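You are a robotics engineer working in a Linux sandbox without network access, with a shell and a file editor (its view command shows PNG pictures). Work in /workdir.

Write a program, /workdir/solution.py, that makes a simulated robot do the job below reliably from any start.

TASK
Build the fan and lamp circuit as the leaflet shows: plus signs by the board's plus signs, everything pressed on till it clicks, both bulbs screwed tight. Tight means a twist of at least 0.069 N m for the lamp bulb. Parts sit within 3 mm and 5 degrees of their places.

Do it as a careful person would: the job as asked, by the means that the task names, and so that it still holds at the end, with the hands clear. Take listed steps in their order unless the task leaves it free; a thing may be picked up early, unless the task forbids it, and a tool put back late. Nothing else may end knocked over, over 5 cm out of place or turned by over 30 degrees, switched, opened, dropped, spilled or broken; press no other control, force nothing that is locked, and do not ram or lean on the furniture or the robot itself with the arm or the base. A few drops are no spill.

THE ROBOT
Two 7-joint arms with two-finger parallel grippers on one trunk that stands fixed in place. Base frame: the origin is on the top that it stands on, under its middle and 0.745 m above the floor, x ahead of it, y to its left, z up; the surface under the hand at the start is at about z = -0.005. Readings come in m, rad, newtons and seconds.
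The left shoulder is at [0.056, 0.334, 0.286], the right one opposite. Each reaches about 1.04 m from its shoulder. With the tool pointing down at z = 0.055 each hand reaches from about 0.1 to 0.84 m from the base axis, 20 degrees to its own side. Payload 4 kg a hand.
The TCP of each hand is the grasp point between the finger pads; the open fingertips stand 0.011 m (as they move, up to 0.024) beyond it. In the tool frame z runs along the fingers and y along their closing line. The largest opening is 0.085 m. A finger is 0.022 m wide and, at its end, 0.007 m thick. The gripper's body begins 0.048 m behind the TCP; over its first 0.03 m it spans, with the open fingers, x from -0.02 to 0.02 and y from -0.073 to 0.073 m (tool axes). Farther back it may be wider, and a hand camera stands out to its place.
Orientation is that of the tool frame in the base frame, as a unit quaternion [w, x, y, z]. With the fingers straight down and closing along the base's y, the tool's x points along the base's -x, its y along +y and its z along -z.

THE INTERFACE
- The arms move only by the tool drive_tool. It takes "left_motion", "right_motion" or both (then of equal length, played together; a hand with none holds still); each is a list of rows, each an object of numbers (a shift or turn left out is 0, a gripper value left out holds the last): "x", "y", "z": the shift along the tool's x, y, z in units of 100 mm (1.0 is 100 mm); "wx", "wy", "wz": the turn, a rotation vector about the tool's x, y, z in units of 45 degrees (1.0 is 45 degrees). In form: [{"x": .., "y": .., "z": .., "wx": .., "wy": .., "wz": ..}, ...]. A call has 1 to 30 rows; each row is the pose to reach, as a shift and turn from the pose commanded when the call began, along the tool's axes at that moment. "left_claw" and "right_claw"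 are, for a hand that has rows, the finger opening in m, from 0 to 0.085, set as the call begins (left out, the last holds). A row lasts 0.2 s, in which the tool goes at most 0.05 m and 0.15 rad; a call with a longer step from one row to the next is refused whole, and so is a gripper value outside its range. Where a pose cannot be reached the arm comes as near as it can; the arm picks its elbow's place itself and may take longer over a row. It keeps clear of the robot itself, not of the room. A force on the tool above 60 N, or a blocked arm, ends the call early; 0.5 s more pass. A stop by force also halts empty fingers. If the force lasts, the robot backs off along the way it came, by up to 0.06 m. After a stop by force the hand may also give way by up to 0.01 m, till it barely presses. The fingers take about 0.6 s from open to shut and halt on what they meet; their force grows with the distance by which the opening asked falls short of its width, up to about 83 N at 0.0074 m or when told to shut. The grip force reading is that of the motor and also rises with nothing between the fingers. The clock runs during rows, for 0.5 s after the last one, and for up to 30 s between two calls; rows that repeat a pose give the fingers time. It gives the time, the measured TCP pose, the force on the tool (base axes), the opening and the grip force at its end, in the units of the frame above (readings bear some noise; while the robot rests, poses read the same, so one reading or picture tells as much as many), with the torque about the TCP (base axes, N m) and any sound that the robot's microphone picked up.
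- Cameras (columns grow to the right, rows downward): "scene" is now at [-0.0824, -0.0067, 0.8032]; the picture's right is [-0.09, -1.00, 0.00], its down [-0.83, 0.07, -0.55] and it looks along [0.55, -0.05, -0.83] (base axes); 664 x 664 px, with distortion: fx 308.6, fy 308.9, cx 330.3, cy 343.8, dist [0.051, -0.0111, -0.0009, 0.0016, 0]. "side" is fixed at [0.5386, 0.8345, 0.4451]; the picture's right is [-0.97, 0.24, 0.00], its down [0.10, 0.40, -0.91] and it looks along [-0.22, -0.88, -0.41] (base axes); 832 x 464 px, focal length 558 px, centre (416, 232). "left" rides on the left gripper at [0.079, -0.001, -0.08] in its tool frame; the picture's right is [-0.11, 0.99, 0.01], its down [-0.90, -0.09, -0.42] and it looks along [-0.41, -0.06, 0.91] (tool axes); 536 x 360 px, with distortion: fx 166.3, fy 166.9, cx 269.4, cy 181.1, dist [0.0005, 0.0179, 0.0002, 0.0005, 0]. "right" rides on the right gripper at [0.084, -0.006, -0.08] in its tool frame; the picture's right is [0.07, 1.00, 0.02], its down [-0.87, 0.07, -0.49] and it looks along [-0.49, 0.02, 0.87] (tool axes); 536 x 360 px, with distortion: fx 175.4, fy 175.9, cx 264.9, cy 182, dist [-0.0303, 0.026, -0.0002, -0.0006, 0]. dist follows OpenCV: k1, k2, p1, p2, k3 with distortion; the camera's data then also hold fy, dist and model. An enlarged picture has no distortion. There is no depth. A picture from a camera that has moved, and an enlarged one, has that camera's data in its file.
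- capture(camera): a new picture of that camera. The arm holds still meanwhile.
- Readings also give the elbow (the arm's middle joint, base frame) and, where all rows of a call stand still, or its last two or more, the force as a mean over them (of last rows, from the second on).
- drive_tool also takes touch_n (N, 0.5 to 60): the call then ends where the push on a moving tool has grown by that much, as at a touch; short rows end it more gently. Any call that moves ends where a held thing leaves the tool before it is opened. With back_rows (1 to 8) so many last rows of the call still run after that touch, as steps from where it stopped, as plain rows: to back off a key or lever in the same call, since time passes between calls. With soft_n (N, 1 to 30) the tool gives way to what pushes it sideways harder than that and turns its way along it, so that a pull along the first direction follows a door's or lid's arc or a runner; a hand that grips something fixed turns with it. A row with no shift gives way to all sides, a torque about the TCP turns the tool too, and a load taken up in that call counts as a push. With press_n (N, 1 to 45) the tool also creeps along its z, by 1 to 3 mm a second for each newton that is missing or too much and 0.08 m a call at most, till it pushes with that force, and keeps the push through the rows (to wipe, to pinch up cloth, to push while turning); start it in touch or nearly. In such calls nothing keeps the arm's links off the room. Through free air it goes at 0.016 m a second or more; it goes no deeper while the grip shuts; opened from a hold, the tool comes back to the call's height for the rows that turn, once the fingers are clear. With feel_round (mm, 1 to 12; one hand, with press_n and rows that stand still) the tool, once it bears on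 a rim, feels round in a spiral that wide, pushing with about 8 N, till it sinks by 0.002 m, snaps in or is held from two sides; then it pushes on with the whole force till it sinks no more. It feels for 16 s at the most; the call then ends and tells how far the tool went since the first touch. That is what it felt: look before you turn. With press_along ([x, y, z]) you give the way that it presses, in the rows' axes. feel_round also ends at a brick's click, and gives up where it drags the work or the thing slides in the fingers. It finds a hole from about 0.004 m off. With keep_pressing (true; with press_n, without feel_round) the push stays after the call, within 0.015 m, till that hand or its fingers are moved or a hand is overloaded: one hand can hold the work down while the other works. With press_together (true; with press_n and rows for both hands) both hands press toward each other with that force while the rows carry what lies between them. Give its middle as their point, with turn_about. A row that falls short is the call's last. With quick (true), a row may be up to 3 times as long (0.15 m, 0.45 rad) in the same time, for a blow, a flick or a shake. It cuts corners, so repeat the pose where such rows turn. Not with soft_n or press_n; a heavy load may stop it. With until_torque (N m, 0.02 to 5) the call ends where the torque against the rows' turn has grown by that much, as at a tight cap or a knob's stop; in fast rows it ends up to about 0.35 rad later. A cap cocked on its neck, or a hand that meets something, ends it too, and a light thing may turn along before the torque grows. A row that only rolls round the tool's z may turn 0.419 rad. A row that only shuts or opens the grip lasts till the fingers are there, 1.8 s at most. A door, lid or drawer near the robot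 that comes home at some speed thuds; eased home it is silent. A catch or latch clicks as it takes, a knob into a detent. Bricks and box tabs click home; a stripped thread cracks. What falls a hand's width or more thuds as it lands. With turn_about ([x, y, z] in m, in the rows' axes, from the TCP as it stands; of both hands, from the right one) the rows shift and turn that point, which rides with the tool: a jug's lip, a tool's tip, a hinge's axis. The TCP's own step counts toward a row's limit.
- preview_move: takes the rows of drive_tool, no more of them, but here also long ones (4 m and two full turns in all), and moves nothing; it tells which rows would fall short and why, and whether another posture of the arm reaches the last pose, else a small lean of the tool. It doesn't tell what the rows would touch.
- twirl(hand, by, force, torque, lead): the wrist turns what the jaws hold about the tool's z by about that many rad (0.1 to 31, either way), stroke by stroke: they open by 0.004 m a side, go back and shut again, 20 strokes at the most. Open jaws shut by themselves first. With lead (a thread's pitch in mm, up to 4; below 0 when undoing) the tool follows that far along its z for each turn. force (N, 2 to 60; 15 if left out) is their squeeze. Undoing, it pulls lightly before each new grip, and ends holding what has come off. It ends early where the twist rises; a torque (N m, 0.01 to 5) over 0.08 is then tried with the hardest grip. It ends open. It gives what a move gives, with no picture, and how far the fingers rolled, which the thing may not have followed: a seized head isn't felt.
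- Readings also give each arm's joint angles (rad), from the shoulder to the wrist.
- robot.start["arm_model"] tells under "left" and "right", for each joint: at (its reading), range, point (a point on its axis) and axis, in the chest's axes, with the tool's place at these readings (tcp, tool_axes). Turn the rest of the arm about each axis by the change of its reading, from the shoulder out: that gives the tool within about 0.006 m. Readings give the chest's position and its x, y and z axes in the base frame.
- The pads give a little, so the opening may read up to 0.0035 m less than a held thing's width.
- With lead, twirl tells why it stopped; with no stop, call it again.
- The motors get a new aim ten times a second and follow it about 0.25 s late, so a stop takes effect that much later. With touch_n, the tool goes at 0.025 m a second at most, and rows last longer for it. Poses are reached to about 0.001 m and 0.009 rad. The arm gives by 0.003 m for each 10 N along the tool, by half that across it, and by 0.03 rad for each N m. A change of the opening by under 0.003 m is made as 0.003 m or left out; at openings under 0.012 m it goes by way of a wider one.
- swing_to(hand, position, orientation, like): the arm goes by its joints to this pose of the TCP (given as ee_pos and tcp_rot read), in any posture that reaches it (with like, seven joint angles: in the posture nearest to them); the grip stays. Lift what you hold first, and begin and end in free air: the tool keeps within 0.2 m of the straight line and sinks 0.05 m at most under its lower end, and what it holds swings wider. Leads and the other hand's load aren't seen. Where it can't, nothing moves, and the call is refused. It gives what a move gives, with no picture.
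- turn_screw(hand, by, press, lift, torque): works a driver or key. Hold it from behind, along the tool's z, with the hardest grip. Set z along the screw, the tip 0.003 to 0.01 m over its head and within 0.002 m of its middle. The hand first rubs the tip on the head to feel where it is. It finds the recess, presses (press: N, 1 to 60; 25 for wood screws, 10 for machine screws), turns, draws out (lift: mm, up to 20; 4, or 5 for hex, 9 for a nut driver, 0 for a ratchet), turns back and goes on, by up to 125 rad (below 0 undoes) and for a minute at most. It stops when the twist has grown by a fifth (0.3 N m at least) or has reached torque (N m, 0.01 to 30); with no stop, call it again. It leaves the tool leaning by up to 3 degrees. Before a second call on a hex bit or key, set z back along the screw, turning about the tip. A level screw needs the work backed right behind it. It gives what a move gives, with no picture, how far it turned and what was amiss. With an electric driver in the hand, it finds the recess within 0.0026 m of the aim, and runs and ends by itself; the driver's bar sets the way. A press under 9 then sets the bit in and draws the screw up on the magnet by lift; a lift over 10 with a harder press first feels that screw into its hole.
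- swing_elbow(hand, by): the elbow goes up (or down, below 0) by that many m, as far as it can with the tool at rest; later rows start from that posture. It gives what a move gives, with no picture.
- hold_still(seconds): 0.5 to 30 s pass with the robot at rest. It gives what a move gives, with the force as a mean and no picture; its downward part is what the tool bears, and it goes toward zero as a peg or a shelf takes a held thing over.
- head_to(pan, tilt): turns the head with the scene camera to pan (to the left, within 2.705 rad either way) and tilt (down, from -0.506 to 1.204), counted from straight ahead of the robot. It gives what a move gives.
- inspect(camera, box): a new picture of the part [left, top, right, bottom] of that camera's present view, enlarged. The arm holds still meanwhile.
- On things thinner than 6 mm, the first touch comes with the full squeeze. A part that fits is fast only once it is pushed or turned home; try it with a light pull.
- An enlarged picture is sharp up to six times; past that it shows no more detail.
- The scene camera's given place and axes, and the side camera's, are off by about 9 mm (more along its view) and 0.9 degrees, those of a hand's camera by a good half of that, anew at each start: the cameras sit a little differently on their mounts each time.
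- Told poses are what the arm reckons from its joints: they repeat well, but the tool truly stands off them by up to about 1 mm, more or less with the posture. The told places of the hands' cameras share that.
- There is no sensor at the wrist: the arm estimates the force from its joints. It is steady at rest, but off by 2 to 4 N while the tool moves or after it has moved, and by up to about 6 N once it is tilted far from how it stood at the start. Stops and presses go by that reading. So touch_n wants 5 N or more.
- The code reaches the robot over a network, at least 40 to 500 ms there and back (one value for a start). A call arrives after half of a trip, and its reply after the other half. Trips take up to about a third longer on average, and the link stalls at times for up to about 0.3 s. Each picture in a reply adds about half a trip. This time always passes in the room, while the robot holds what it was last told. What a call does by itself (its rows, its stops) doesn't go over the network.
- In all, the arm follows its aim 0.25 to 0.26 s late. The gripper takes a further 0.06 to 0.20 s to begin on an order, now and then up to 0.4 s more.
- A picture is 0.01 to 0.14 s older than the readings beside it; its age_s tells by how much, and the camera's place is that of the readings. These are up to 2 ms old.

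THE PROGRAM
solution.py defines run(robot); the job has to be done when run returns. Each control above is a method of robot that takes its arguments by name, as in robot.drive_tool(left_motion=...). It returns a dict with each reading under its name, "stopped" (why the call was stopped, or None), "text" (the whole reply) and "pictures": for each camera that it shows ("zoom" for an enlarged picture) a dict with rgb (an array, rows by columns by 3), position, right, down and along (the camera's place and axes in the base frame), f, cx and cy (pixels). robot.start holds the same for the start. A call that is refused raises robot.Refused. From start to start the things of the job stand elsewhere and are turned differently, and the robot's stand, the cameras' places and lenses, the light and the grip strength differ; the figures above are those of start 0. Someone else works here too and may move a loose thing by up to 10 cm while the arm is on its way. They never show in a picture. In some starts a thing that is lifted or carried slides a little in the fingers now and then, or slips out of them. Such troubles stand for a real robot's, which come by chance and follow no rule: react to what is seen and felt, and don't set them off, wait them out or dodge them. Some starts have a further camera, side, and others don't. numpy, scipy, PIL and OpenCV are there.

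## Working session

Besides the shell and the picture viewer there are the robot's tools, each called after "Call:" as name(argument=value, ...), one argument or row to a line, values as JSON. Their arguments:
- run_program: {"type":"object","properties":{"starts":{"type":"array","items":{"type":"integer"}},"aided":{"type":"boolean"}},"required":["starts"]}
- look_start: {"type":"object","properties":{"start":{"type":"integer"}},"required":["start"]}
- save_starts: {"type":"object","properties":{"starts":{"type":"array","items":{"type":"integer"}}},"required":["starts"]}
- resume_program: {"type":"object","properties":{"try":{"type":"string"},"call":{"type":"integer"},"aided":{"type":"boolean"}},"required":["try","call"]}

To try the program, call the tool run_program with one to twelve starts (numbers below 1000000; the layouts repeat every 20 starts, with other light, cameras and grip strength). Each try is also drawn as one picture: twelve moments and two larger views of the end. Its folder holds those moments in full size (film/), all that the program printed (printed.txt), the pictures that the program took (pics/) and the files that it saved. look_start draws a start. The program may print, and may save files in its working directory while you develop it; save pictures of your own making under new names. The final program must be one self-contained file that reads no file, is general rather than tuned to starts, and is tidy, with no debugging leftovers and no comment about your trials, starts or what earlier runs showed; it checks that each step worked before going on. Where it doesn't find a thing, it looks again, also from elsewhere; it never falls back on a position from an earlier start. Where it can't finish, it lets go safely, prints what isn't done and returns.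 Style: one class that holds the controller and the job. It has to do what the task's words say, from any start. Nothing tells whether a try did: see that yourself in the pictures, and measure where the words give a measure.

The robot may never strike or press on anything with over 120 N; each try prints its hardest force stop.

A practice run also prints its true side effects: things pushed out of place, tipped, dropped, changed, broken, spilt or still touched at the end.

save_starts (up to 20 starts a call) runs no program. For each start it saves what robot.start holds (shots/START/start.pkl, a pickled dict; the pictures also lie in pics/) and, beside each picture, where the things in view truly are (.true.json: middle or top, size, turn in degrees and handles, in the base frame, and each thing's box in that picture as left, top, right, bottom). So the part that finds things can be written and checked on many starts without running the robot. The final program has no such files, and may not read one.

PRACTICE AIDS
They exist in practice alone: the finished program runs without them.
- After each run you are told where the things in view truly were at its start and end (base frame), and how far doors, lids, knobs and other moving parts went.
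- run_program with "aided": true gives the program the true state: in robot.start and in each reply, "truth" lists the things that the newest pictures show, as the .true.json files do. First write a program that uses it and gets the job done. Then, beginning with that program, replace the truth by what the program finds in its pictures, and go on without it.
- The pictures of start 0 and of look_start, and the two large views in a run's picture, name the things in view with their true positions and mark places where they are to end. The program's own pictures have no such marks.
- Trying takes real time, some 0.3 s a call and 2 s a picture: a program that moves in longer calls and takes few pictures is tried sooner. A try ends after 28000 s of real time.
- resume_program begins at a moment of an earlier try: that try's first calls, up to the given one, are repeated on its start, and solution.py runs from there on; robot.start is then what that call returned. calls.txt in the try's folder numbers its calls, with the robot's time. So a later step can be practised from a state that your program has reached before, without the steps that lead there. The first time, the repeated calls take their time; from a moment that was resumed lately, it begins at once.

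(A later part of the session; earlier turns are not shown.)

```bash
cd /workdir && wc -l src/*.py && cat src/e_match.py
```

```text
   274 src/a_geometry.py
   260 src/b_board.py
   119 src/c_room.py
   183 src/d_parts.py
   231 src/e_match.py
    76 src/f_grasp.py
   305 src/m_control.py
   181 src/n_survey.py
   145 src/o_plan.py
   203 src/p_job.py
   135 src/z_dev.py
  2112 total


# ---------------------------------------------------------------- finding parts in pictures

# Hue and its tolerance in degrees, and the least saturation.
HUES = {"red": (2, 13, 0.3), "orange": (26, 10, 0.35), "yellow": (50, 8, 0.25), "gold": (46, 14, 0.3),
        "green": (126, 18, 0.15), "teal": (172, 24, 0.15), "blue": (218, 13, 0.2), "navy": (226, 15, 0.15),
        "purple": (272, 18, 0.15), "pink": (340, 17, 0.17)}
# The range of log brightness, against the board's face in the same light.
GREYS = {"white": (-0.55, 2), "steel": (-1.5, 2), "black": (-5, -0.6)}
# Places round the board (in its frame) at which to look for parts, and where to look from.
STATIONS = ((-0.32, 0.13, 0), (-0.3, -0.15, 0), (0, -0.2, 0), (0.3, -0.15, 0), (0.32, 0.13, 0))
SEARCH_OFFSETS = np.array([[0, 0, 0.35], [0.14, 0.05, 0.32], [0.02, -0.15, 0.32], [-0.05, 0.15, 0.32]])
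COMPASS = np.array([X, -X, Y, -Y])
# Steps to each side in a search for a pose: along x, y and z, and about them.
SWEEPING, SLIDING, LYING = (25, 25, 1, 0, 0, 0), (4, 4, 0, 0, 0, 0), (2, 2, 0, 0, 0, 2)
FLOATING, TUMBLING = (2, 2, 3, 0, 0, 0), (1, 1, 1, 1, 1, 1)
FACE_TINT = np.array([0.0, 0.0, -0.08], np.float32)  # the board's face against white, as log colour


def ramp(values, start, end):
    return np.clip((values - start) / (end - start), 0, 1)


def standing_out(view, colours, ground):
    """How surely each pixel is not of the ground's colour (0 to 1), and the light's strength there."""
    off, light = (colours - ground) @ CHROMA, (colours - ground).mean(2)
    window = (int(0.12 * view.f / view.pose[2, 3]),) * 2
    for limit in (0.1, 0.07, 0.05):
        plain = ((norm(off, axis=2) < limit) & (view.hidden == 0)).astype(np.float32)
        off -= cv2.blur(off * plain[..., None], window) / (cv2.blur(plain, window) + 0.05)[..., None]
    level = np.median(light[plain > 0][::7]) if plain.mean() > 0.02 else 0.0
    return np.maximum(ramp(norm(off, axis=2), 0.04, 0.1), ramp(light - level, 0.45, 0.65)), light - level


def edge_field(view):
    """For each pixel the sharpness of an edge through it, times the cosine and sine of twice its angle."""
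    colours = cv2.GaussianBlur(log_colours(view), (0, 0), 1)
    colours = np.dstack([colours.mean(2), 1.5 * colours @ CHROMA])
    across, down = (cv2.Sobel(colours, -1, *order, scale=1 / 8) for order in ((1, 0), (0, 1)))
    power = (across**2 + down**2).sum(2)
    scale = cv2.dilate(power, np.ones((5, 5))) + 8 * np.median(power[::3, ::3]) + 1e-4
    return np.dstack([(across**2 - down**2).sum(2), 2 * (across * down).sum(2)]) / scale[..., None]


def study(view, ground):
    """Prepares a picture for matching: how well each pixel suits each colour (-1 to 1), and its edges."""
    colours = cv2.GaussianBlur(log_colours(view), (0, 0), 1.3)
    strange, light = standing_out(view, colours, ground)
    light += (ground - view.palette.face).mean()
    hue, saturation, _ = cv2.split(cv2.cvtColor(np.exp(colours - view.palette.face + FACE_TINT), cv2.COLOR_RGB2HSV))

    @lru_cache(None)
    def suits(colour):
        match = 0.7
        if colour in HUES:
            middle, tolerance, least = HUES[colour]
            off = np.abs((hue - middle + 180) % 360 - 180)
            match = ramp(off, tolerance + 12, tolerance - 3) * ramp(saturation, 0.7 * least, 1.3 * least)
        elif colour in GREYS:
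            low, high = GREYS[colour]
            match = ramp(saturation, 0.35, 0.2) * ramp(np.minimum(light - low, high - light), -0.25, 0.1)
        return (strange * (0.6 + 1.4 * match) - 1).astype(np.float32)

    return Record(view=view, suits=suits, strange=strange, edges=edge_field(view))


def rate_poses(studied, shape, poses, blur):
    """How well a part fits a picture in poses close to one another: in colour, in its edges, and how much shows."""
    view, central = studied.view, poses[len(poses) // 2]
    drawn = sketch(shape, central, view, np.clip(2 * blur, 2 * MM, 3 * MM))
    edges = drawn.edges[::2 if blur > MM else 1]

    def read(image, points):
        pixels = project(view, carried(poses, points))
        shown = sample(view.hidden, pixels, 1) == 0
        return sample(image, pixels, 0), shown

    colour, count = np.zeros(len(poses)), np.zeros(len(poses))
    for piece in np.unique(drawn.pieces):
        values, shown = read(studied.suits(shape.colours[piece]), drawn.surface[drawn.pieces == piece])
        colour, count = colour + (values * shown).sum(1), count + shown.sum(1)
    values, shown = read(studied.suits(shape.colours[0]), drawn.halo)
    colour -= (np.maximum(values, 0) * shown).sum(1)
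    start, end = (project(view, apply(central, edges[:, 0] + length * edges[:, 1])) for length in (0, MM))
    angles = 2 * heading((end - start).T)
    spread = blur * view.f / (apply(inv(view.pose) @ central, shape.middle)[2])
    values, shown = read(cv2.GaussianBlur(studied.edges, (0, 0), spread) * np.hypot(1, spread), edges[:, 0])
    outline = -((values[..., 0] * np.cos(angles) + values[..., 1] * np.sin(angles)) * shown).sum(1)
    return colour / max(count.max(), 1), outline / max(shown.sum(1).max(), 1), count / len(drawn.surface)


def best_match(studies, shape, pose, step, counts):
    """The pose, on a grid round a given one, in which a part fits some pictures best."""
    steps = [step * np.arange(-count, count + 1) for count in counts]
    if not shape.symmetry and pose[2, 2] > 0.9:
        steps[5] = [0]
    offsets, pivot = np.array(list(product(*steps[:3]))), apply(pose, shape.middle)
    turned = [shift(pivot) @ turn(np.divide(twist, 0.7 * shape.radius)) @ shift(-pivot) @ pose
              for twist in product(*steps[3:])]
    poses = np.repeat(turned, len(offsets), 0)
    poses[:, :3, 3] += np.tile(offsets, (len(turned), 1))
    colour, outline, shown = np.mean([rate_poses(studied, shape, poses, 0.6 * step) for studied in studies], 0)
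    best = (colour + outline).argmax()
    return Record(shape=shape, pose=poses[best], colour=colour[best], outline=outline[best], shown=shown[best],
                  quality=(colour[best] + outline[best]) / 2 * np.sqrt(shown[best]))


def sharpen(studies, shape, pose, steps, counts=LYING):
    for step in steps:
        match = best_match(studies, shape, pose, step * MM, counts)
        pose = match.pose
    return match


def quality_of(match):
    return match.quality


def mismatch(eye, shape, pose, other):
    """How far a part's corners in two poses seem apart at most, as a length across the line of sight."""
    ways = [unit(apply(either, shape.corners) - eye) for either in (pose, other)]
    return norm(ways[0] - ways[1], axis=1).max() * norm(apply(pose, shape.middle) - eye)


def promise_of(match):
    return 3 * match.colour + match.outline


def find_resting(studied, shape, mark, spot, level, unusual):
    """The best pose of a part that rests on a level, with a point of it seen in the direction of a spot."""
    pixel, rough = project(studied.view, spot), []
    for pose in rest_poses(shape, unusual):
        point = apply(pose, mark)
        moved = shift(on_level(studied.view, pixel, level + point[2]) - point) @ pose
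        rough.append(best_match([studied], shape, moved, 3 * MM, SLIDING))
    rough.sort(key=promise_of, reverse=True)
    if rough[0].colour < 0.1:
        return rough[0]
    ways_up = {tuple(np.round(match.pose[2, :3], 2)): match for match in reversed(rough[3:])}
    match = max((sharpen([studied], shape, match.pose, (1.5, 0.6)) for match in (*rough[:3], *ways_up.values())),
                key=quality_of)
    return sharpen([studied], shape, match.pose, (0.5, 0.2))


def colour_votes(studied, colour, places, known):
    """How much of a colour shows in the direction of some places, apart from known parts."""
    view = studied.view
    explained = covered(view, [part for part in known if colour in part.shape.colours], MM) > 0
    spread = 5 * MM * view.f / norm(view.pose[:3, 3] - places.mean(0))
    suits = cv2.GaussianBlur(np.where(explained, 0, np.maximum(studied.suits(colour), 0)), (0, 0), spread)
    return sample(suits, project(view, places)[None], 0)[0]


def crispness_of(match):
    return match.colour + 2 * match.outline


def find_adrift(studies, shape, starts, counts):
    """The best pose, at any tilt, of a part near one of some poses, from pictures taken from several sides."""
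    rough = sorted((best_match(studies, shape, pose, 3.3 * MM, counts) for pose in starts), key=crispness_of)
    match = max((sharpen(studies, shape, match.pose, (3, 2, 1.5, 1, 0.7), TUMBLING) for match in rough[-24:]),
                key=crispness_of)
    return sharpen(studies, shape, match.pose, (0.7, 0.5, 0.3, 0.2), TUMBLING)


def wood_around(studied, match):
    """The share of a match's surroundings in which a picture shows the bare top."""
    view = studied.view
    pixels = project(view, apply(match.pose, sketch(match.shape, match.pose, view, 3 * MM).halo))[None]
    return np.mean((sample(studied.strange, pixels, 1) < 0.9) & (sample(view.hidden, pixels, 1) == 0))


def is_gone(studied, part):
    """Whether a picture plainly shows that a part is no longer in its place."""
    view = studied.view
    if not in_picture(view, project(view, middle_of(part))) or unit(view.pose[:3, 3] - middle_of(part))[2] < 0.7:
        return False
    colour, _, shown = rate_poses(studied, part.shape, part.pose[None], MM)
    return shown[0] > 0.7 and colour[0] < 0


def covered(view, parts, margin):
    """The pixels that are hidden, or lie within a margin of some parts."""
    image = view.hidden.copy()
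    around = margin * np.vstack([np.eye(3), -np.eye(3)])
    for part in parts:
        for piece in part.shape.pieces:
            paint_hull(image, view, (apply(part.pose, piece)[:, None] + around).reshape(-1, 3))
    return image


def colour_spots(studied, colour, skipped, table):
    """The places, just above the table, of patches that have a colour and about a part's size."""
    view = studied.view
    mask = ((studied.suits(colour) > 0.3) & (skipped == 0)).astype(np.uint8)
    _, _, sizes, middles = cv2.connectedComponentsWithStats(cv2.morphologyEx(mask, cv2.MORPH_OPEN, np.ones((3, 3))))
    spots = on_level(view, middles[1:], table + 12 * MM)
    areas = sizes[1:, cv2.CC_STAT_AREA] * ((spots - view.pose[:3, 3]) @ view.pose[:3, 2] / view.f / MM) ** 2
    steep = unit(view.pose[:3, 3] - spots)[:, 2] > 0.68
    return [spots[index] for index in np.argsort(-areas) if steep[index] and 90 < areas[index] < 4500]


def identify(studied, shapes, spot, level, unusual):
    """The ways in which a thing near a spot matches some shapes."""
    matches = [find_resting(studied, shape, mark, near, level, unusual)
               for shape in shapes for colour, mark in shape.hallmarks[:1 + unusual]
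               for near in colour_spots(studied, colour, studied.view.hidden, level) if norm(near - spot) < 0.035]
    for match in matches:
        match.wood = wood_around(studied, match)
    return matches


def map_clutter(sights, table):
    """Where the wooden top is bare, and a grid of distances from whatever else stands on it.

    A thing is taken to reach as high as no picture shows wood behind it.
    """
    grid = level_grid(MAP_LOW, MAP_HIGH, table, MAP_CELL)
    codes = [(1 + (sight.strange > 0.5).astype(np.uint8)) * (sight.view.hidden == 0) for sight in sights]
    votes = np.array([sample(code, project(sight.view, grid), 0) for sight, code in zip(sights, codes)])
    bare = (votes == 1).sum(0) > 0.15 * (votes == 2).sum(0)
    taken = ndimage.binary_opening((votes == 2).any(0) & ~bare, np.ones((2, 2)))
    columns = grid[taken][:, None] + np.arange(MAP_LEVELS)[:, None] * MAP_CELL * Z
    clear = np.zeros(columns.shape[:2], bool)
    for sight, code in zip(sights, codes):
        pixels = np.clip(np.round(project(sight.view, columns)).astype(int) + 1, 0, np.add(code.shape[::-1], 1))
        clear |= np.pad(ndimage.binary_erosion(code == 1, iterations=2), 1)[pixels[..., 1], pixels[..., 0]]
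    free = np.ones((*bare.shape, MAP_LEVELS), bool)
    free[taken] = np.cumsum(clear, axis=1) > 0
    return bare, ((ndimage.distance_transform_edt(free) - 0.5) * MAP_CELL).astype(np.float32)
```

```bash
cd /workdir && cat src/n_survey.py
```

```text
    # ------------------------------------------------------------ getting to know the room

    def map_room(self, views):
        """Reads the colours, the table's height, the walls and the leaflet from some pictures."""
        for hand in HANDS:
            self.palettes[hand] = read_palette([view for view in views if view.hand == hand], self.board)
        for view in views:
            view.pose, view.palette = view.tool @ self.mounts[view.hand], self.palettes[view.hand]
        self.room.table = self.board.pose[2, 3] - BOARD_THICKNESS * self.board.scale
        self.room.walls = find_walls(views, self.board, self.room.table)
        self.room.leaflet = find_leaflet(views, self.board, self.room.table)
        foot = self.board.pose @ shift(-BOARD_THICKNESS * self.board.scale * Z)
        halves = np.array([np.r_[BOARD_HALF, BOARD_THICKNESS / 2], BOARD_LUGS]) * self.board.scale
        self.room.boxes = [(foot @ shift(half[2] * Z), half) for half in halves]
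        self.room.boxes += [(shift(arm.shoulder * [1, 1, 0]), BASE_PLATE) for arm in self.arms.values()]
        studs = np.array([[side * STUD_SPACING / 2, 0, STUD_HEIGHT / 2] for side in (-1, 1)]) * self.board.scale
        studs = np.vstack([apply(self.board.pose @ slot_frame(slot, self.board.scale), studs) for slot in SLOTS])
        self.room.studs = np.c_[studs, np.full(len(studs), STUD_HEIGHT / 2 * self.board.scale)]

    def find_board(self):
        """Looks round from above for the board; gives the pictures."""
        views, best = [self.look_wide(hand) for hand in HANDS], 0.5
        for roll, hand in product((0, 90 * DEG, 180 * DEG), HANDS):
            self.go_home(hand, roll)
            views.append(self.look_wide(hand))
            quality, board = spot_board(views[-1]) if best < 0.9 else (0, None)
            if quality > 0.3:
                close = self.look(hand, board_corners(board, 0.02))
                fit = fit_board(close, board, (15, 9, 5, 3), level=True)
                if fit.share > best:
                    best, self.board = fit.share, level_board(close, Record(pose=fit.pose, scale=board.scale))
        if self.board is None:
            raise RuntimeError("the board is nowhere to be seen")
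        return views

    def calibrate_cameras(self):
        """Views the board from several sides with each camera, to find it and the cameras' true mounts."""
        sightings, views = [], []
        for hand, (offset, ahead, side) in product(HANDS, CALIBRATION_VIEWS):
            mirror = [np.sign(self.arms[hand].shoulder[1]), 1, 1]
            eye, target = apply(self.board.pose, np.multiply([offset, ahead * X], mirror))
            home = np.r_[0.35, self.arms[hand].shoulder[1] / 2, eye[2] + 0.05]
            if self.aim([hand], np.linspace(eye, home, 6), target, self.board.pose[:3, :3] @ (side * mirror)):
                sightings.append(sight_board(self.look(hand, board_corners(self.board, -0.01)), self.board))
                views.append(self.look_wide(hand))
        sightings = [seen for seen in sightings if seen]
        if any(sum(seen.hand == hand for seen in sightings) < 2 for hand in HANDS):
            raise RuntimeError("the board can't be seen well enough")
        self.board, self.mounts = calibrate(sightings, self.board, self.told_mounts)
        return views

    # ------------------------------------------------------------ keeping track of the parts

    def loose_parts(self):
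        return [part for part in self.parts if part.slot is None]

    def lacking(self, kind):
        """How many parts of a kind have yet to be found."""
        return sum(step[0] == kind for step in STEPS) - sum(part.shape.kind == kind for part in self.parts)

    def forget(self, parts):
        self.last_seen.update({part.shape.kind: middle_of(part) for part in parts})
        self.parts = [part for part in self.parts if not any(part is other for other in parts)]

    def study_table(self, view):
        mask_room(view, self.room)
        view.hidden = covered(view, [part for part in self.parts if part.slot], 2 * MM)
        return study(view, view.palette.wood)

    def close_up(self, hand, spot, radius=0.055):
        return self.study_table(self.look(hand, spot + radius * COMPASS))

    def spot_parts(self, studied, matches, unusual):
        """Takes a close look at each thing in a picture that may be an unknown part; adds to the matches."""
        shapes = [shape_of(kind, self.board.scale) for kind in sorted({kind for kind, _ in self.to_do})]
        skipped, tried = covered(studied.view, self.parts, 3 * MM), []
        colours = {colour for shape in shapes for colour, _ in shape.hallmarks[:1 + unusual]}
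        for colour in sorted(colours, key=lambda name: (name in GREYS, name)):
            for spot in colour_spots(studied, colour, skipped, self.room.table):
                settled = any(match.quality > 0.58 and part_gap(match, spot) < 0.012 for match in matches)
                clutter = unusual and room_gap(self.room, spot) < 0
                if not (settled or clutter or any(norm(spot - other) < 0.02 for other in tried)):
                    tried.append(spot)
                    matches += identify(self.close_up(studied.view.hand, spot), shapes, spot, self.room.table, unusual)

    def adopt(self, matches, least, surplus=0):
        """Takes the best matches for parts, as far as such parts are lacking; tells whether there were any."""
        count = len(self.parts)
        for match in sorted(matches, key=quality_of, reverse=True):
            apart = all(part_gap(part, middle_of(match)) > 5 * MM and part_gap(match, middle_of(part)) > 5 * MM
                        for part in self.parts)
            likely = match.quality > least and match.outline > 0.3 and match.shown > 0.6
            if likely and apart and self.lacking(match.shape.kind) + surplus * (match.quality > 0.55) > 0:
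                self.parts.append(Record(shape=match.shape, pose=match.pose, slot=None, quality=match.quality))
        return len(self.parts) > count

    def aim_over(self, target, offset):
        """Points a camera at a target from about a given offset; gives its hand, or None."""
        return self.aim(HANDS, np.linspace(target + offset, [0.33, 0.7 * target[1], 0.42], 5), target)

    def look_over(self, target, offset):
        """Pictures of the table round a target: a whole one and its quarters."""
        hand = self.aim_over(target, offset)
        if hand is None:
            return []
        size = np.array(self.lenses[hand]["rgb"].shape[1::-1])
        corners = np.array(list(product((0, 0.46), (0, 0.36)))) * size
        return [self.look_wide(hand)] + [self.picture(hand, [*corner, *(corner + 0.54 * size)]) for corner in corners]

    def survey(self, offset):
        """Looks over the table all round the board for the parts, and maps the other things."""
        matches = []
        for station in STATIONS:
            views = self.look_over(apply(self.board.pose, station), offset)
            self.overviews += [Record(**{**vars(view), "hidden": view.hidden.copy()}) for view in views[:1]]
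            self.room.walls = find_walls(self.overviews, self.board, self.room.table)
            for view in views:
                studied = self.study_table(view)
                self.sights.append(Record(view=view, strange=studied.strange))
                if view is not views[0]:
                    self.spot_parts(studied, matches, False)
        self.adopt(matches, 0.46)
        for sight in self.sights:
            sight.view.hidden = covered(mask_room(sight.view, self.room), self.parts, 4 * MM)
        self.room.bare, self.room.clutter = map_clutter(self.sights, self.room.table)

    def review(self, views):
        """Brings the loose parts up to date with some studied pictures; tells whether anything had changed."""
        matches, count = [], len(self.parts)
        for studied in views:
            self.forget([part for part in self.loose_parts() if is_gone(studied, part)])
        gone = len(self.parts) < count
        for studied in views:
            self.spot_parts(studied, matches, True)
        return self.adopt(matches, 0.42, 1) or gone

    def search_near(self, spot, kind):
        """Looks for a lost part from several sides of a spot; it may lie anyhow, also on other things."""
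        shape, spot = shape_of(kind, self.board.scale), np.r_[spot[:2], self.room.table]
        matches, studies = [], []
        for offset in SEARCH_OFFSETS:
            hand = self.aim_over(spot, 0.85 * offset)
            if hand:
                view = self.look(hand, spot + 0.13 * COMPASS)
                studies.append(study(view, view.palette.wood))
                self.spot_parts(self.close_up(hand, spot, 0.18), matches, True)
        places = spot + np.mgrid[-0.12:0.12:0.005, -0.12:0.12:0.005, 0.01:0.06:0.005].reshape(3, -1).T
        places = places[(self.things_gap(places) > 4 * MM) & (room_gap(self.room, places) > 4 * MM)
                        & (places[:, 0] > MAP_LOW[0])]
        if len(studies) > 1 and len(places):
            votes = np.mean([colour_votes(studied, shape.colours[0], places, self.parts) for studied in studies], 0)
            matches.append(find_adrift(studies, shape, shift(places[votes.argmax()]) @ tumbled_poses(shape), FLOATING))
            if shape.colours[0] in GREYS and box_gap(spot, *self.room.boxes[0]) < 0.05:
                on_board = shift(np.r_[spot[:2], self.board.pose[2, 3] + 3 * MM]) @ rest_poses(shape, True)
                matches.append(find_adrift(studies, shape, on_board, SWEEPING))
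        self.adopt(matches, 0.36)

    def spare_parts(self, kind):
        return [part for part in self.loose_parts() if part.shape.kind == kind]

    def find_spare(self, kind):
        """The loose parts of a kind. If none is known, looks where one was last seen, then all round the board."""
        if not self.spare_parts(kind) and kind in self.last_seen:
            self.search_near(self.last_seen[kind], kind)
        for offset, spot in product(SEARCH_OFFSETS, apply(self.board.pose, STATIONS)):
            if not self.spare_parts(kind):
                self.review([self.study_table(view) for view in self.look_over(spot, offset)[1:]])
        if not self.spare_parts(kind):
            raise LookupError(f"the {kind} can't be found")
        return self.spare_parts(kind)

    def get_ready(self):
        """Finds the board, calibrates the cameras, maps the room and finds the parts."""
        self.overviews = self.find_board()
        self.map_room(self.overviews)
        self.overviews += self.calibrate_cameras()
        self.map_room(self.overviews)
        for offset in SEARCH_OFFSETS:
            if any(self.lacking(kind) > 0 for kind in PIECES):
                self.survey(offset)
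```

```bash
cd /workdir && cat src/p_job.py src/z_dev.py x8.py ed.py
```

```text
    # ------------------------------------------------------------ handling parts

    def go_above(self, hold):
        found = self.best_posture(hold.hand, [shift(HOVER * Z) @ hold.tool, hold.tool], self.angles(hold.hand))
        if found is None:
            raise RuntimeError("no posture reaches there")
        self.travel(hold.hand, found[1][0], found[1][1:])

    def measure(self, studied, part):
        """Refines a loose part's pose, unless it is hidden or seen too flatly; tells how far it seemed off."""
        eye = studied.view.pose[:3, 3]
        match = sharpen([studied], part.shape, part.pose, (2, 1.2, 0.6, 0.2))
        if match.shown < 0.5:
            return 0
        steep = unit(eye - middle_of(part))[2] > 0.65
        others = identify(studied, [part.shape], middle_of(part), self.room.table, True)
        match = max([match] + [other for other in others if other.quality > match.quality + 0.05], key=quality_of)
        if match.outline < 0.22:
            self.forget([part])
            raise RuntimeError("it no longer lies as it did")
        off = mismatch(eye, part.shape, part.pose, match.pose)
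        if steep or off > 3 * MM:
            part.pose = match.pose
        return off

    def pick_up(self, part, hold):
        """Takes a part up; tells whether it still lay as planned."""
        hand, grasp = hold.hand, hold.grasp
        self.go_above(hold)
        if self.review([self.close_up(hand, middle_of(part), 0.12)]):
            return False
        if self.measure(self.close_up(hand, middle_of(part)), part) > 4 * MM:
            return False
        tips = apply(hold.tool, fingertip(hold.opening) * Z)[2] - PAD_HALF * np.sin(lean_of(hold.tool))
        self.reach(hand, shift((top_of(part) + 0.01 - tips) * Z) @ part.pose @ grasp.pose, opening=hold.opening)
        if self.measure(self.close_up(hand, middle_of(part)), part) > 3 * MM:
            return False
        self.reach(hand, part.pose @ grasp.pose, touch_n=GUARD)
        self.set_fingers(hand, 0)
        if abs(self.opening(hand) - grasp.width) > 3 * MM:
            self.set_fingers(hand, hold.opening)
            self.forget([part])
            raise RuntimeError("the fingers missed it")
        landed = apply(inv(self.tool(hand)), middle_of(part)) - apply(inv(grasp.pose), part.shape.middle)
        self.held[hand] = Record(part=part, hold=hold, pose=shift(landed * [1, 0, 1]) @ inv(grasp.pose))
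        self.rise(hand)
        return True

    def rise(self, hand):
        """Lifts a hand straight up, clear of the things on the table."""
        way = self.room.table + 0.03 + HOVER - self.tool(hand)[2, 3]
        if way > 0.01:
            reply = self.slide(hand, way * Z, stride=0.02)
            if reply["stopped"]:
                raise RuntimeError(reply["stopped"])

    def still_holds(self, hand):
        return abs(self.opening(hand) - self.held[hand].hold.grasp.width) < 5 * MM

    def carry(self, hold):
        """Carries the held part over a hold's place; gives the tool pose that puts it there."""
        self.go_above(hold)
        if not self.still_holds(hold.hand):
            raise RuntimeError("it slipped out of the fingers")
        return hold.pose @ inv(self.held[hold.hand].pose)

    def let_go(self, hold):
        self.held[hold.hand].part.pose, self.held[hold.hand] = hold.pose, None
        self.set_fingers(hold.hand, hold.opening)
        self.rise(hold.hand)

    def set_down(self, hold):
        """Lowers the held part till it touches the table, and lets go."""
        tool = self.carry(hold)
        self.reach(hold.hand, shift(0.015 * Z) @ tool)
        self.drive(hold.hand, inv(self.aims[hold.hand]) @ shift(-MM * Z) @ tool, 3 * MM, touch_n=7)
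        self.let_go(hold)

    def feel_home(self, hand, tool, clear, force, radius):
        """Comes down from a height over a tool pose and feels the part home; gives the height that remains."""
        self.reach(hand, shift((clear + 0.02) * Z) @ tool)
        self.reach(hand, shift((clear + 3 * MM) * Z) @ tool, stride=0.01)
        self.drive(hand, np.eye(4), rest=4, press_n=force, feel_round=radius, press_along=(-tool[2, :3]).tolist())
        return self.tool(hand)[2, 3] - tool[2, 3]

    def press_on(self, hold, clear):
        """Presses the held part on till it clicks."""
        for force, radius in ((38, 4), (45, 6)):
            tool = self.carry(hold)
            self.sounds.clear()
            left = self.feel_home(hold.hand, tool, clear, force, radius)
            if not self.sounds & CLICKS and left < clear - 2 * MM:
                self.drive(hold.hand, np.eye(4), rest=8, press_n=45, press_along=(-tool[2, :3]).tolist())
            if self.sounds & CLICKS:
                self.let_go(hold)
                return
            self.rise(hold.hand)
        raise RuntimeError("it doesn't click")

    def screw_on(self, hold, clear):
        """Sets the held bulb on its post and turns it till it is tight."""
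        hand = hold.hand
        for radius in (3, 6):
            if self.feel_home(hand, self.carry(hold), clear, 8, radius) < clear - 1.8 * MM:
                break
            self.rise(hand)
        else:
            raise RuntimeError("it doesn't go over its post")
        self.held[hand].part.pose, self.held[hand] = hold.pose, None
        turned, tight = 0.0, 0
        while tight < 2 and turned < 30:
            reply = self.call("twirl", hand=hand, by=6 if turned else 18, lead=0.7 if turned else 1.5, torque=TIGHT)
            turned += max(reply["fingers rolled"], 1)
            held_fast = "torque asked" in (reply["stopped"] or "")
            tight = held_fast * (1 + tight * (reply["fingers rolled"] < 0.3))
        self.aims[hand] = self.tool(hand)
        self.rise(hand)
        if tight < 2:
            raise RuntimeError("it doesn't get tight")

    def sits_right(self, hand, part):
        """Whether a look from above shows a part in its place on the board."""
        view = self.look(hand, middle_of(part) + 0.045 * COMPASS)
        match = sharpen([study(view, view.palette.face)], part.shape, part.pose, (1.2, 0.6, 0.2))
        return match.outline > 0.2 or match.shown < 0.5

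    # ------------------------------------------------------------ the job

    def advance(self, kind, slot):
        """Makes the next move for a step of the leaflet; tells whether the step is done."""
        touch, home = np.multiply(HEIGHTS.get(kind, BLOCK_HEIGHTS), self.board.scale)
        goal = self.board.pose @ slot_frame(slot, self.board.scale) @ shift(home * Z)
        part = min(self.find_spare(kind), key=lambda part: norm(middle_of(part) - goal[:3, 3]))
        start, end, final = self.plan(part, goal)
        if start is None:
            self.forget([part])
            raise RuntimeError("there is no way to grip it")
        self.tried = [start]
        if not self.pick_up(part, start):
            return False
        self.tried = [end]
        if not final:
            self.set_down(end)
            return False
        (self.screw_on if "bulb" in kind else self.press_on)(end, touch - home)
        if not self.sits_right(end.hand, part):
            self.forget([part])
            raise RuntimeError("it isn't in its place")
        part.slot = slot
        return True

    def recover(self):
        """Leaves both hands empty and raised. A part still held goes back; one that fell is looked for."""
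        tried, self.tried = self.tried, []
        for hand in HANDS:
            held = self.held[hand]
            if held and not self.still_holds(hand):
                held.part.pose, self.held[hand], tried = self.tool(hand) @ held.pose, None, []
                self.forget([held.part])
                self.rise(hand)
                self.search_near(middle_of(held.part), held.part.shape.kind)
        self.mishaps += tried
        for hand in HANDS:
            self.rise(hand)
            if self.held[hand]:
                self.set_down(self.held[hand].hold)

    def fit(self, kind, slot):
        reason = "it can't be found and gripped"
        for _ in range(ATTEMPTS):
            try:
                self.recover()
                done, self.tried = self.advance(kind, slot), []
                if done:
                    return
            except RuntimeError as trouble:
                reason = trouble
                print(f"{kind}: {trouble}; trying again")
        raise RuntimeError(f"{kind}: {reason}")

    def withdraw(self):
        """Lets go of whatever is held and takes both hands away from the work."""
        for step in (self.recover, *(partial(self.go_home, hand) for hand in HANDS)):
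            try:
                step()
            except RuntimeError as trouble:
                print(f"While clearing the hands: {trouble}")

    def build(self):
        try:
            self.get_ready()
            while self.to_do:
                self.fit(*self.to_do[0])
                self.to_do.pop(0)
            print("The circuit is built.")
        except (RuntimeError, LookupError) as trouble:
            print(f"Stopped, {trouble}. Not fitted: {', '.join(kind for kind, _ in self.to_do)}.")
        self.withdraw()


def run(robot):
    CircuitBuilder(robot).build()


# ==== development hooks
import pickle as _pickle, time as _time, traceback as _tb
_T0 = _time.time()
def log(*a):
    with open('log.txt', 'a') as f:
        with np.printoptions(precision=4, suppress=True, linewidth=250):
            print(*a, file=f)
class _Spy:
    def __init__(s, robot):
        s._r = robot; s.start = robot.start; s.Refused = robot.Refused; s.n = 0; s.real = 0; s.last = robot.start
    def __getattr__(s, name):
        def f(**k):
            s.n += 1
            h = k.get('hand') or ('left' if 'left_motion' in k else 'right')
            t = _time.time()
            try:
                r = getattr(s._r, name)(**k)
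            except s.Refused as e:
                log(f'#{s.n} {name} {h} REFUSED {e}', s.last[h + '_joint angles'], np.round(k.get('like', 0), 3)); s.n -= 1; raise
            s.real += _time.time() - t
            if 'truth' in r: s.truth = r['truth']
            if 'clock' in r:
                open('joints.txt', 'a').write(repr((s.n, name, h, s.last[h + '_joint angles'], k.get('like'), r[h + '_joint angles'], r['clock'] - s.last['clock'])) + '\n'); s.last = r
                skip = ('left_', 'right_', 'chest', 'head', 'clock', 'left joints', 'right joints', 'stops so', 'stopped')
                extra = ' / '.join(l for l in r['text'].split('\n') if not l.startswith(skip))
                arg = {a.replace(h + '_', ''): (round(v, 4) if isinstance(v, float) else v) for a, v in k.items() if a not in ('hand', 'like', 'position', 'orientation', 'press_along') and 'motion' not in a}
                if name == 'drive_tool':
                    m = k[h + '_motion']; arg['d'] = [round(m[-1].get(c, 0) * 100, 1) for c in 'xyz']; arg['n'] = len(m)
                if 'like' in k:
                    arg['dq'] = round(float(np.abs(np.array(k['like']) - r[h + '_joint angles']).max()), 3)
                a = ' '.join(f'{x}={y}' for x, y in arg.items())
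                log(f"  #{s.n} t={r['clock']} {name[:5]} {h[0].upper()} {a} p={r[h+'_ee_pos']} F={r[h+'_wrist_force']} w={r[h+'_grip_width']} g={r[h+'_gripper_force']}".replace(', ', ',') + (f" STOP {r['stopped'].split(';')[0].replace('the force on the tool changed by as much as was asked','touch')}" if r['stopped'] else '') + (' | ' + extra if extra else ''))
            return r
        return f
_picture = CircuitBuilder.picture
def _saving_picture(self, hand, box):
    v = _picture(self, hand, box)
    v.n = self.robot.n
    d = dict(vars(v), rgb=cv2.imencode('.png', v.rgb, [cv2.IMWRITE_PNG_COMPRESSION, 1])[1], hidden=cv2.imencode('.png', v.hidden)[1], truth=self.robot.__dict__.get('truth'), opening=self.opening(hand))
    _pickle.dump(d, open(f'v{v.n:04d}.pkl', 'wb'))
    log(f'  #{v.n} picture {hand} f={v.f}')
    return v
CircuitBuilder.picture = _saving_picture

def save_state(c, name=None):
    import os
    if 'big' not in vars(c):
        c.big = os.path.abspath('big.pkl'); _pickle.dump((c.sights, c.overviews, c.room), open(c.big, 'wb'))
    d = {k: v for k, v in vars(c).items() if k not in ('robot', 'state', 'sights', 'overviews', 'room', 'matches', 'get_ready')}
    d['_n'] = c.robot.n; d['_state'] = {k: v for k, v in c.state.items() if k != 'pictures'}
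    _pickle.dump(d, open(name or f's{c.robot.n:04d}.pkl', 'wb'))
def load_state(robot, path):
    c = CircuitBuilder.__new__(CircuitBuilder)
    vars(c).update(_pickle.load(open(path, 'rb')))
    c.robot = _Spy(robot); c.robot.n = c._n; c.state = robot.start
    if 'big' in vars(c): c.sights, c.overviews, c.room = _pickle.load(open(c.big, 'rb'))
    for k, v in dict(last_seen={}, sounds=set(), tried=[], mishaps=[]).items(): vars(c).setdefault(k, v)
    for p in c.parts: p.shape = shape_of(p.shape.kind, p.shape.scale)
    if 'aims' not in vars(c): c.aims = {h: c.tool(h) for h in HANDS}
    if 'studs' not in vars(c.room): _studs(c)
    return c
def _studs(c):
    studs = np.array([[side * STUD_SPACING / 2, 0, STUD_HEIGHT / 2] for side in (-1, 1)]) * c.board.scale
    studs = np.vstack([apply(c.board.pose @ slot_frame(slot, c.board.scale), studs) for slot in SLOTS])
    c.room.studs = np.c_[studs, np.full(len(studs), STUD_HEIGHT / 2 * c.board.scale)]

def _wrap(name, tell):
    f = getattr(CircuitBuilder, name)
    def g(self, *a, **k):
        r = f(self, *a, **k); log(*tell(self, r, *a)); return r
    setattr(CircuitBuilder, name, g)
def _h(h): return '%s lean %d play %d at %s' % (h.hand, round(np.arcsin(h.tool[2,0])/DEG), round((h.opening-h.grasp.width)/MM), h.pose[:2,3].round(3)) if h else None
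_wrap('plan', lambda c, r, p, g: ('PLAN', p.shape.kind, _h(r[0]), '->', _h(r[1]), 'w', r[0] and round(r[0].grasp.width/MM,1), r[2]))
_sharpen = sharpen
def sharpen(*a):
    global _last
    _last = _sharpen(*a); return _last
def _q(m): return 'col %.2f out %.2f shown %.2f' % (m.colour, m.outline, m.shown)
_wrap('measure', lambda c, r, st, p: (' measure off %.1f' % (r/MM), _q(_sharpen([st], p.shape, p.pose, (1, .5, .2)))))
_wrap('sits_right', lambda c, r, h, p: (' SITS', _q(_last), ((_last.pose - p.pose)[:3, 3] / MM).round(1), 0.0))
_wrap('search_near', lambda c, r, s, k: (' FOUND', [(p.shape.kind, middle_of(p).round(3), p.pose[2, :3].round(2), '%.2f' % p.quality, _true_of(c, p.shape, p.pose) and ((_true_of(c, p.shape, p.pose)['centre'] - _bb(p.shape, p.pose)).round(3), _true_of(c, p.shape, p.pose)['tilt'])) for p in c.spare_parts(k)[-1:]]))
_wrap('review', lambda c, r, *a: (' review', r, *([(p.shape.kind, middle_of(p).round(3)) for p in c.parts[-1:]] + [k for k in PIECES if c.lacking(k)] if r else [])))
def mark(c):
    c.call('hold_still', seconds=0.5); save_state(c); log('SAVED', c.robot.n, 'cpu %.0f' % _time.process_time())
_wrap('carry', lambda c, r, *a: (' held', *_true_held(c, a[0].hand)))
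_wrap('feel_home', lambda c, r, h, T, *a: (' SEAT', ((c.tool(h) - T)[:3, 3] / MM).round(1), c.sounds))

def _bb(shape, pose): return apply(pose, (shape.corners.min(0) + shape.corners.max(0)) / 2)
def _true_of(c, shape, pose):
    T = c.robot.__dict__.get('truth')
    if not T: return None
    if isinstance(T, dict): T = T.get('things', T)
    name = 'bulb' if 'bulb' in shape.kind else 'lamp block' if 'lamp' in shape.kind else shape.kind
    T = [t for t in T if name in t['name'] and 'centre' in t]
    return min(T, key=lambda t: norm(_bb(shape, pose) - t['centre']), default=None)
def _true_held(c, h):
    held = c.held[h]; pose = c.tool(h) @ held.pose; t = _true_of(c, held.part.shape, pose)
    return ('TRUE', ((t['centre'] - _bb(held.part.shape, pose)) @ c.tool(h)[:3, :3] / MM).round(1), 'tilt %d/%d' % (t['tilt'], round(np.arccos(np.clip(pose[2, 2], -1, 1)) / DEG))) if t else ()
_print = print
def print(*a, **k):
    if 'file' not in k: log('PRINT', *a); a = [str(x)[:60] for x in a]
    if 'file' in k or a[0].startswith(('The c', 'Stopped', 'EXC', 'While')): _print(*a, **k)
_wrap('survey', lambda c, r, *a: ('survey', [k for k in PIECES if c.lacking(k)], 'cpu %.0f' % _time.process_time()))
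def _after(name):
    f = getattr(CircuitBuilder, name)
    def g(self, *a, **k):
        r = f(self, *a, **k)
        if name == 'fit': self.to_do = self.to_do[1:]
        mark(self)
        if name == 'fit': self.to_do = [a] + self.to_do
        return r
    setattr(CircuitBuilder, name, g)
_after('get_ready'); _after('fit')
def final_check(c):
    if 'truth' not in c.robot.__dict__: return
    c.look_over(c.board.pose[:3, 3], SEARCH_OFFSETS[0]); c.look_wide(min(HANDS, key=lambda h: norm((c.tool(h) - c.board.pose)[:2, 3])))
    for p in c.parts:
        t = p.slot and _true_of(c, p.shape, p.pose)
        if t: log('END', p.shape.kind, ((t['centre'] - _bb(p.shape, p.pose)) / MM).round(1), (t['yaw'] - heading(p.pose[:, 0]) / DEG + 45) % 90 // 0.1 / 10 - 45, t['tilt'])
def run(robot):
    try:
        c = CircuitBuilder(_Spy(robot)); c.build(); final_check(c)
        log('real', _time.time() - _T0, c.robot.real, 'clock', c.state['clock'])
    except Exception: log(_tb.format_exc()); print('EXC')
def resumed(path, steps=99):
    def run(robot):
        try:
            c = load_state(robot, path); c.get_ready = lambda: None
            if steps == 99: c.build(); final_check(c)
            else:
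                for _ in range(steps): c.fit(*c.to_do[0]); c.to_do.pop(0)
        except Exception: log(_tb.format_exc()); print('EXC')
    return run

# drop tests: let go of each part once, at a given stage
def _drop_run(path, where, steps):
    def run(robot):
        try:
            c = load_state(robot, path); carry = c.carry; R = np.random.default_rng(5); todo = [None]
            def dropping(hold):
                tool = carry(hold)
                if todo[0]:
                    todo[0] = None; h = hold.hand
                    if where == 'table': c.go_above(c.held[h].hold)
                    else: c.slide(h, np.r_[R.normal(0, .02, 2), -R.uniform(0, .04)])
                    c.set_fingers(h, c.opening(h) + .02); c.set_fingers(h, 0)
                    raise RuntimeError('DROPPED')
                return tool
            CircuitBuilder.carry = lambda s, hold: dropping(hold)
            for _ in range(steps): todo[0] = 1; c.fit(*c.to_do[0]); c.to_do.pop(0)
        except Exception: log(_tb.format_exc()); print('EXC')
    return run
def sub(name,a,b,n=1):
    import glob
    p=glob.glob(f'/workdir/src/{name}_*.py')[0];s=open(p).read();assert s.count(a)>=1,(name,a[:60]);assert n==0 or s.count(a)==n,(name,a[:60],s.count(a));open(p,'w').write(s.replace(a,b))
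def between(name,a,b,new):
    import glob
    p=glob.glob(f'/workdir/src/{name}_*.py')[0];s=open(p).read();i=s.index(a);j=s.index(b,i) if b else len(s);open(p,'w').write(s[:i]+new+s[j:])
```

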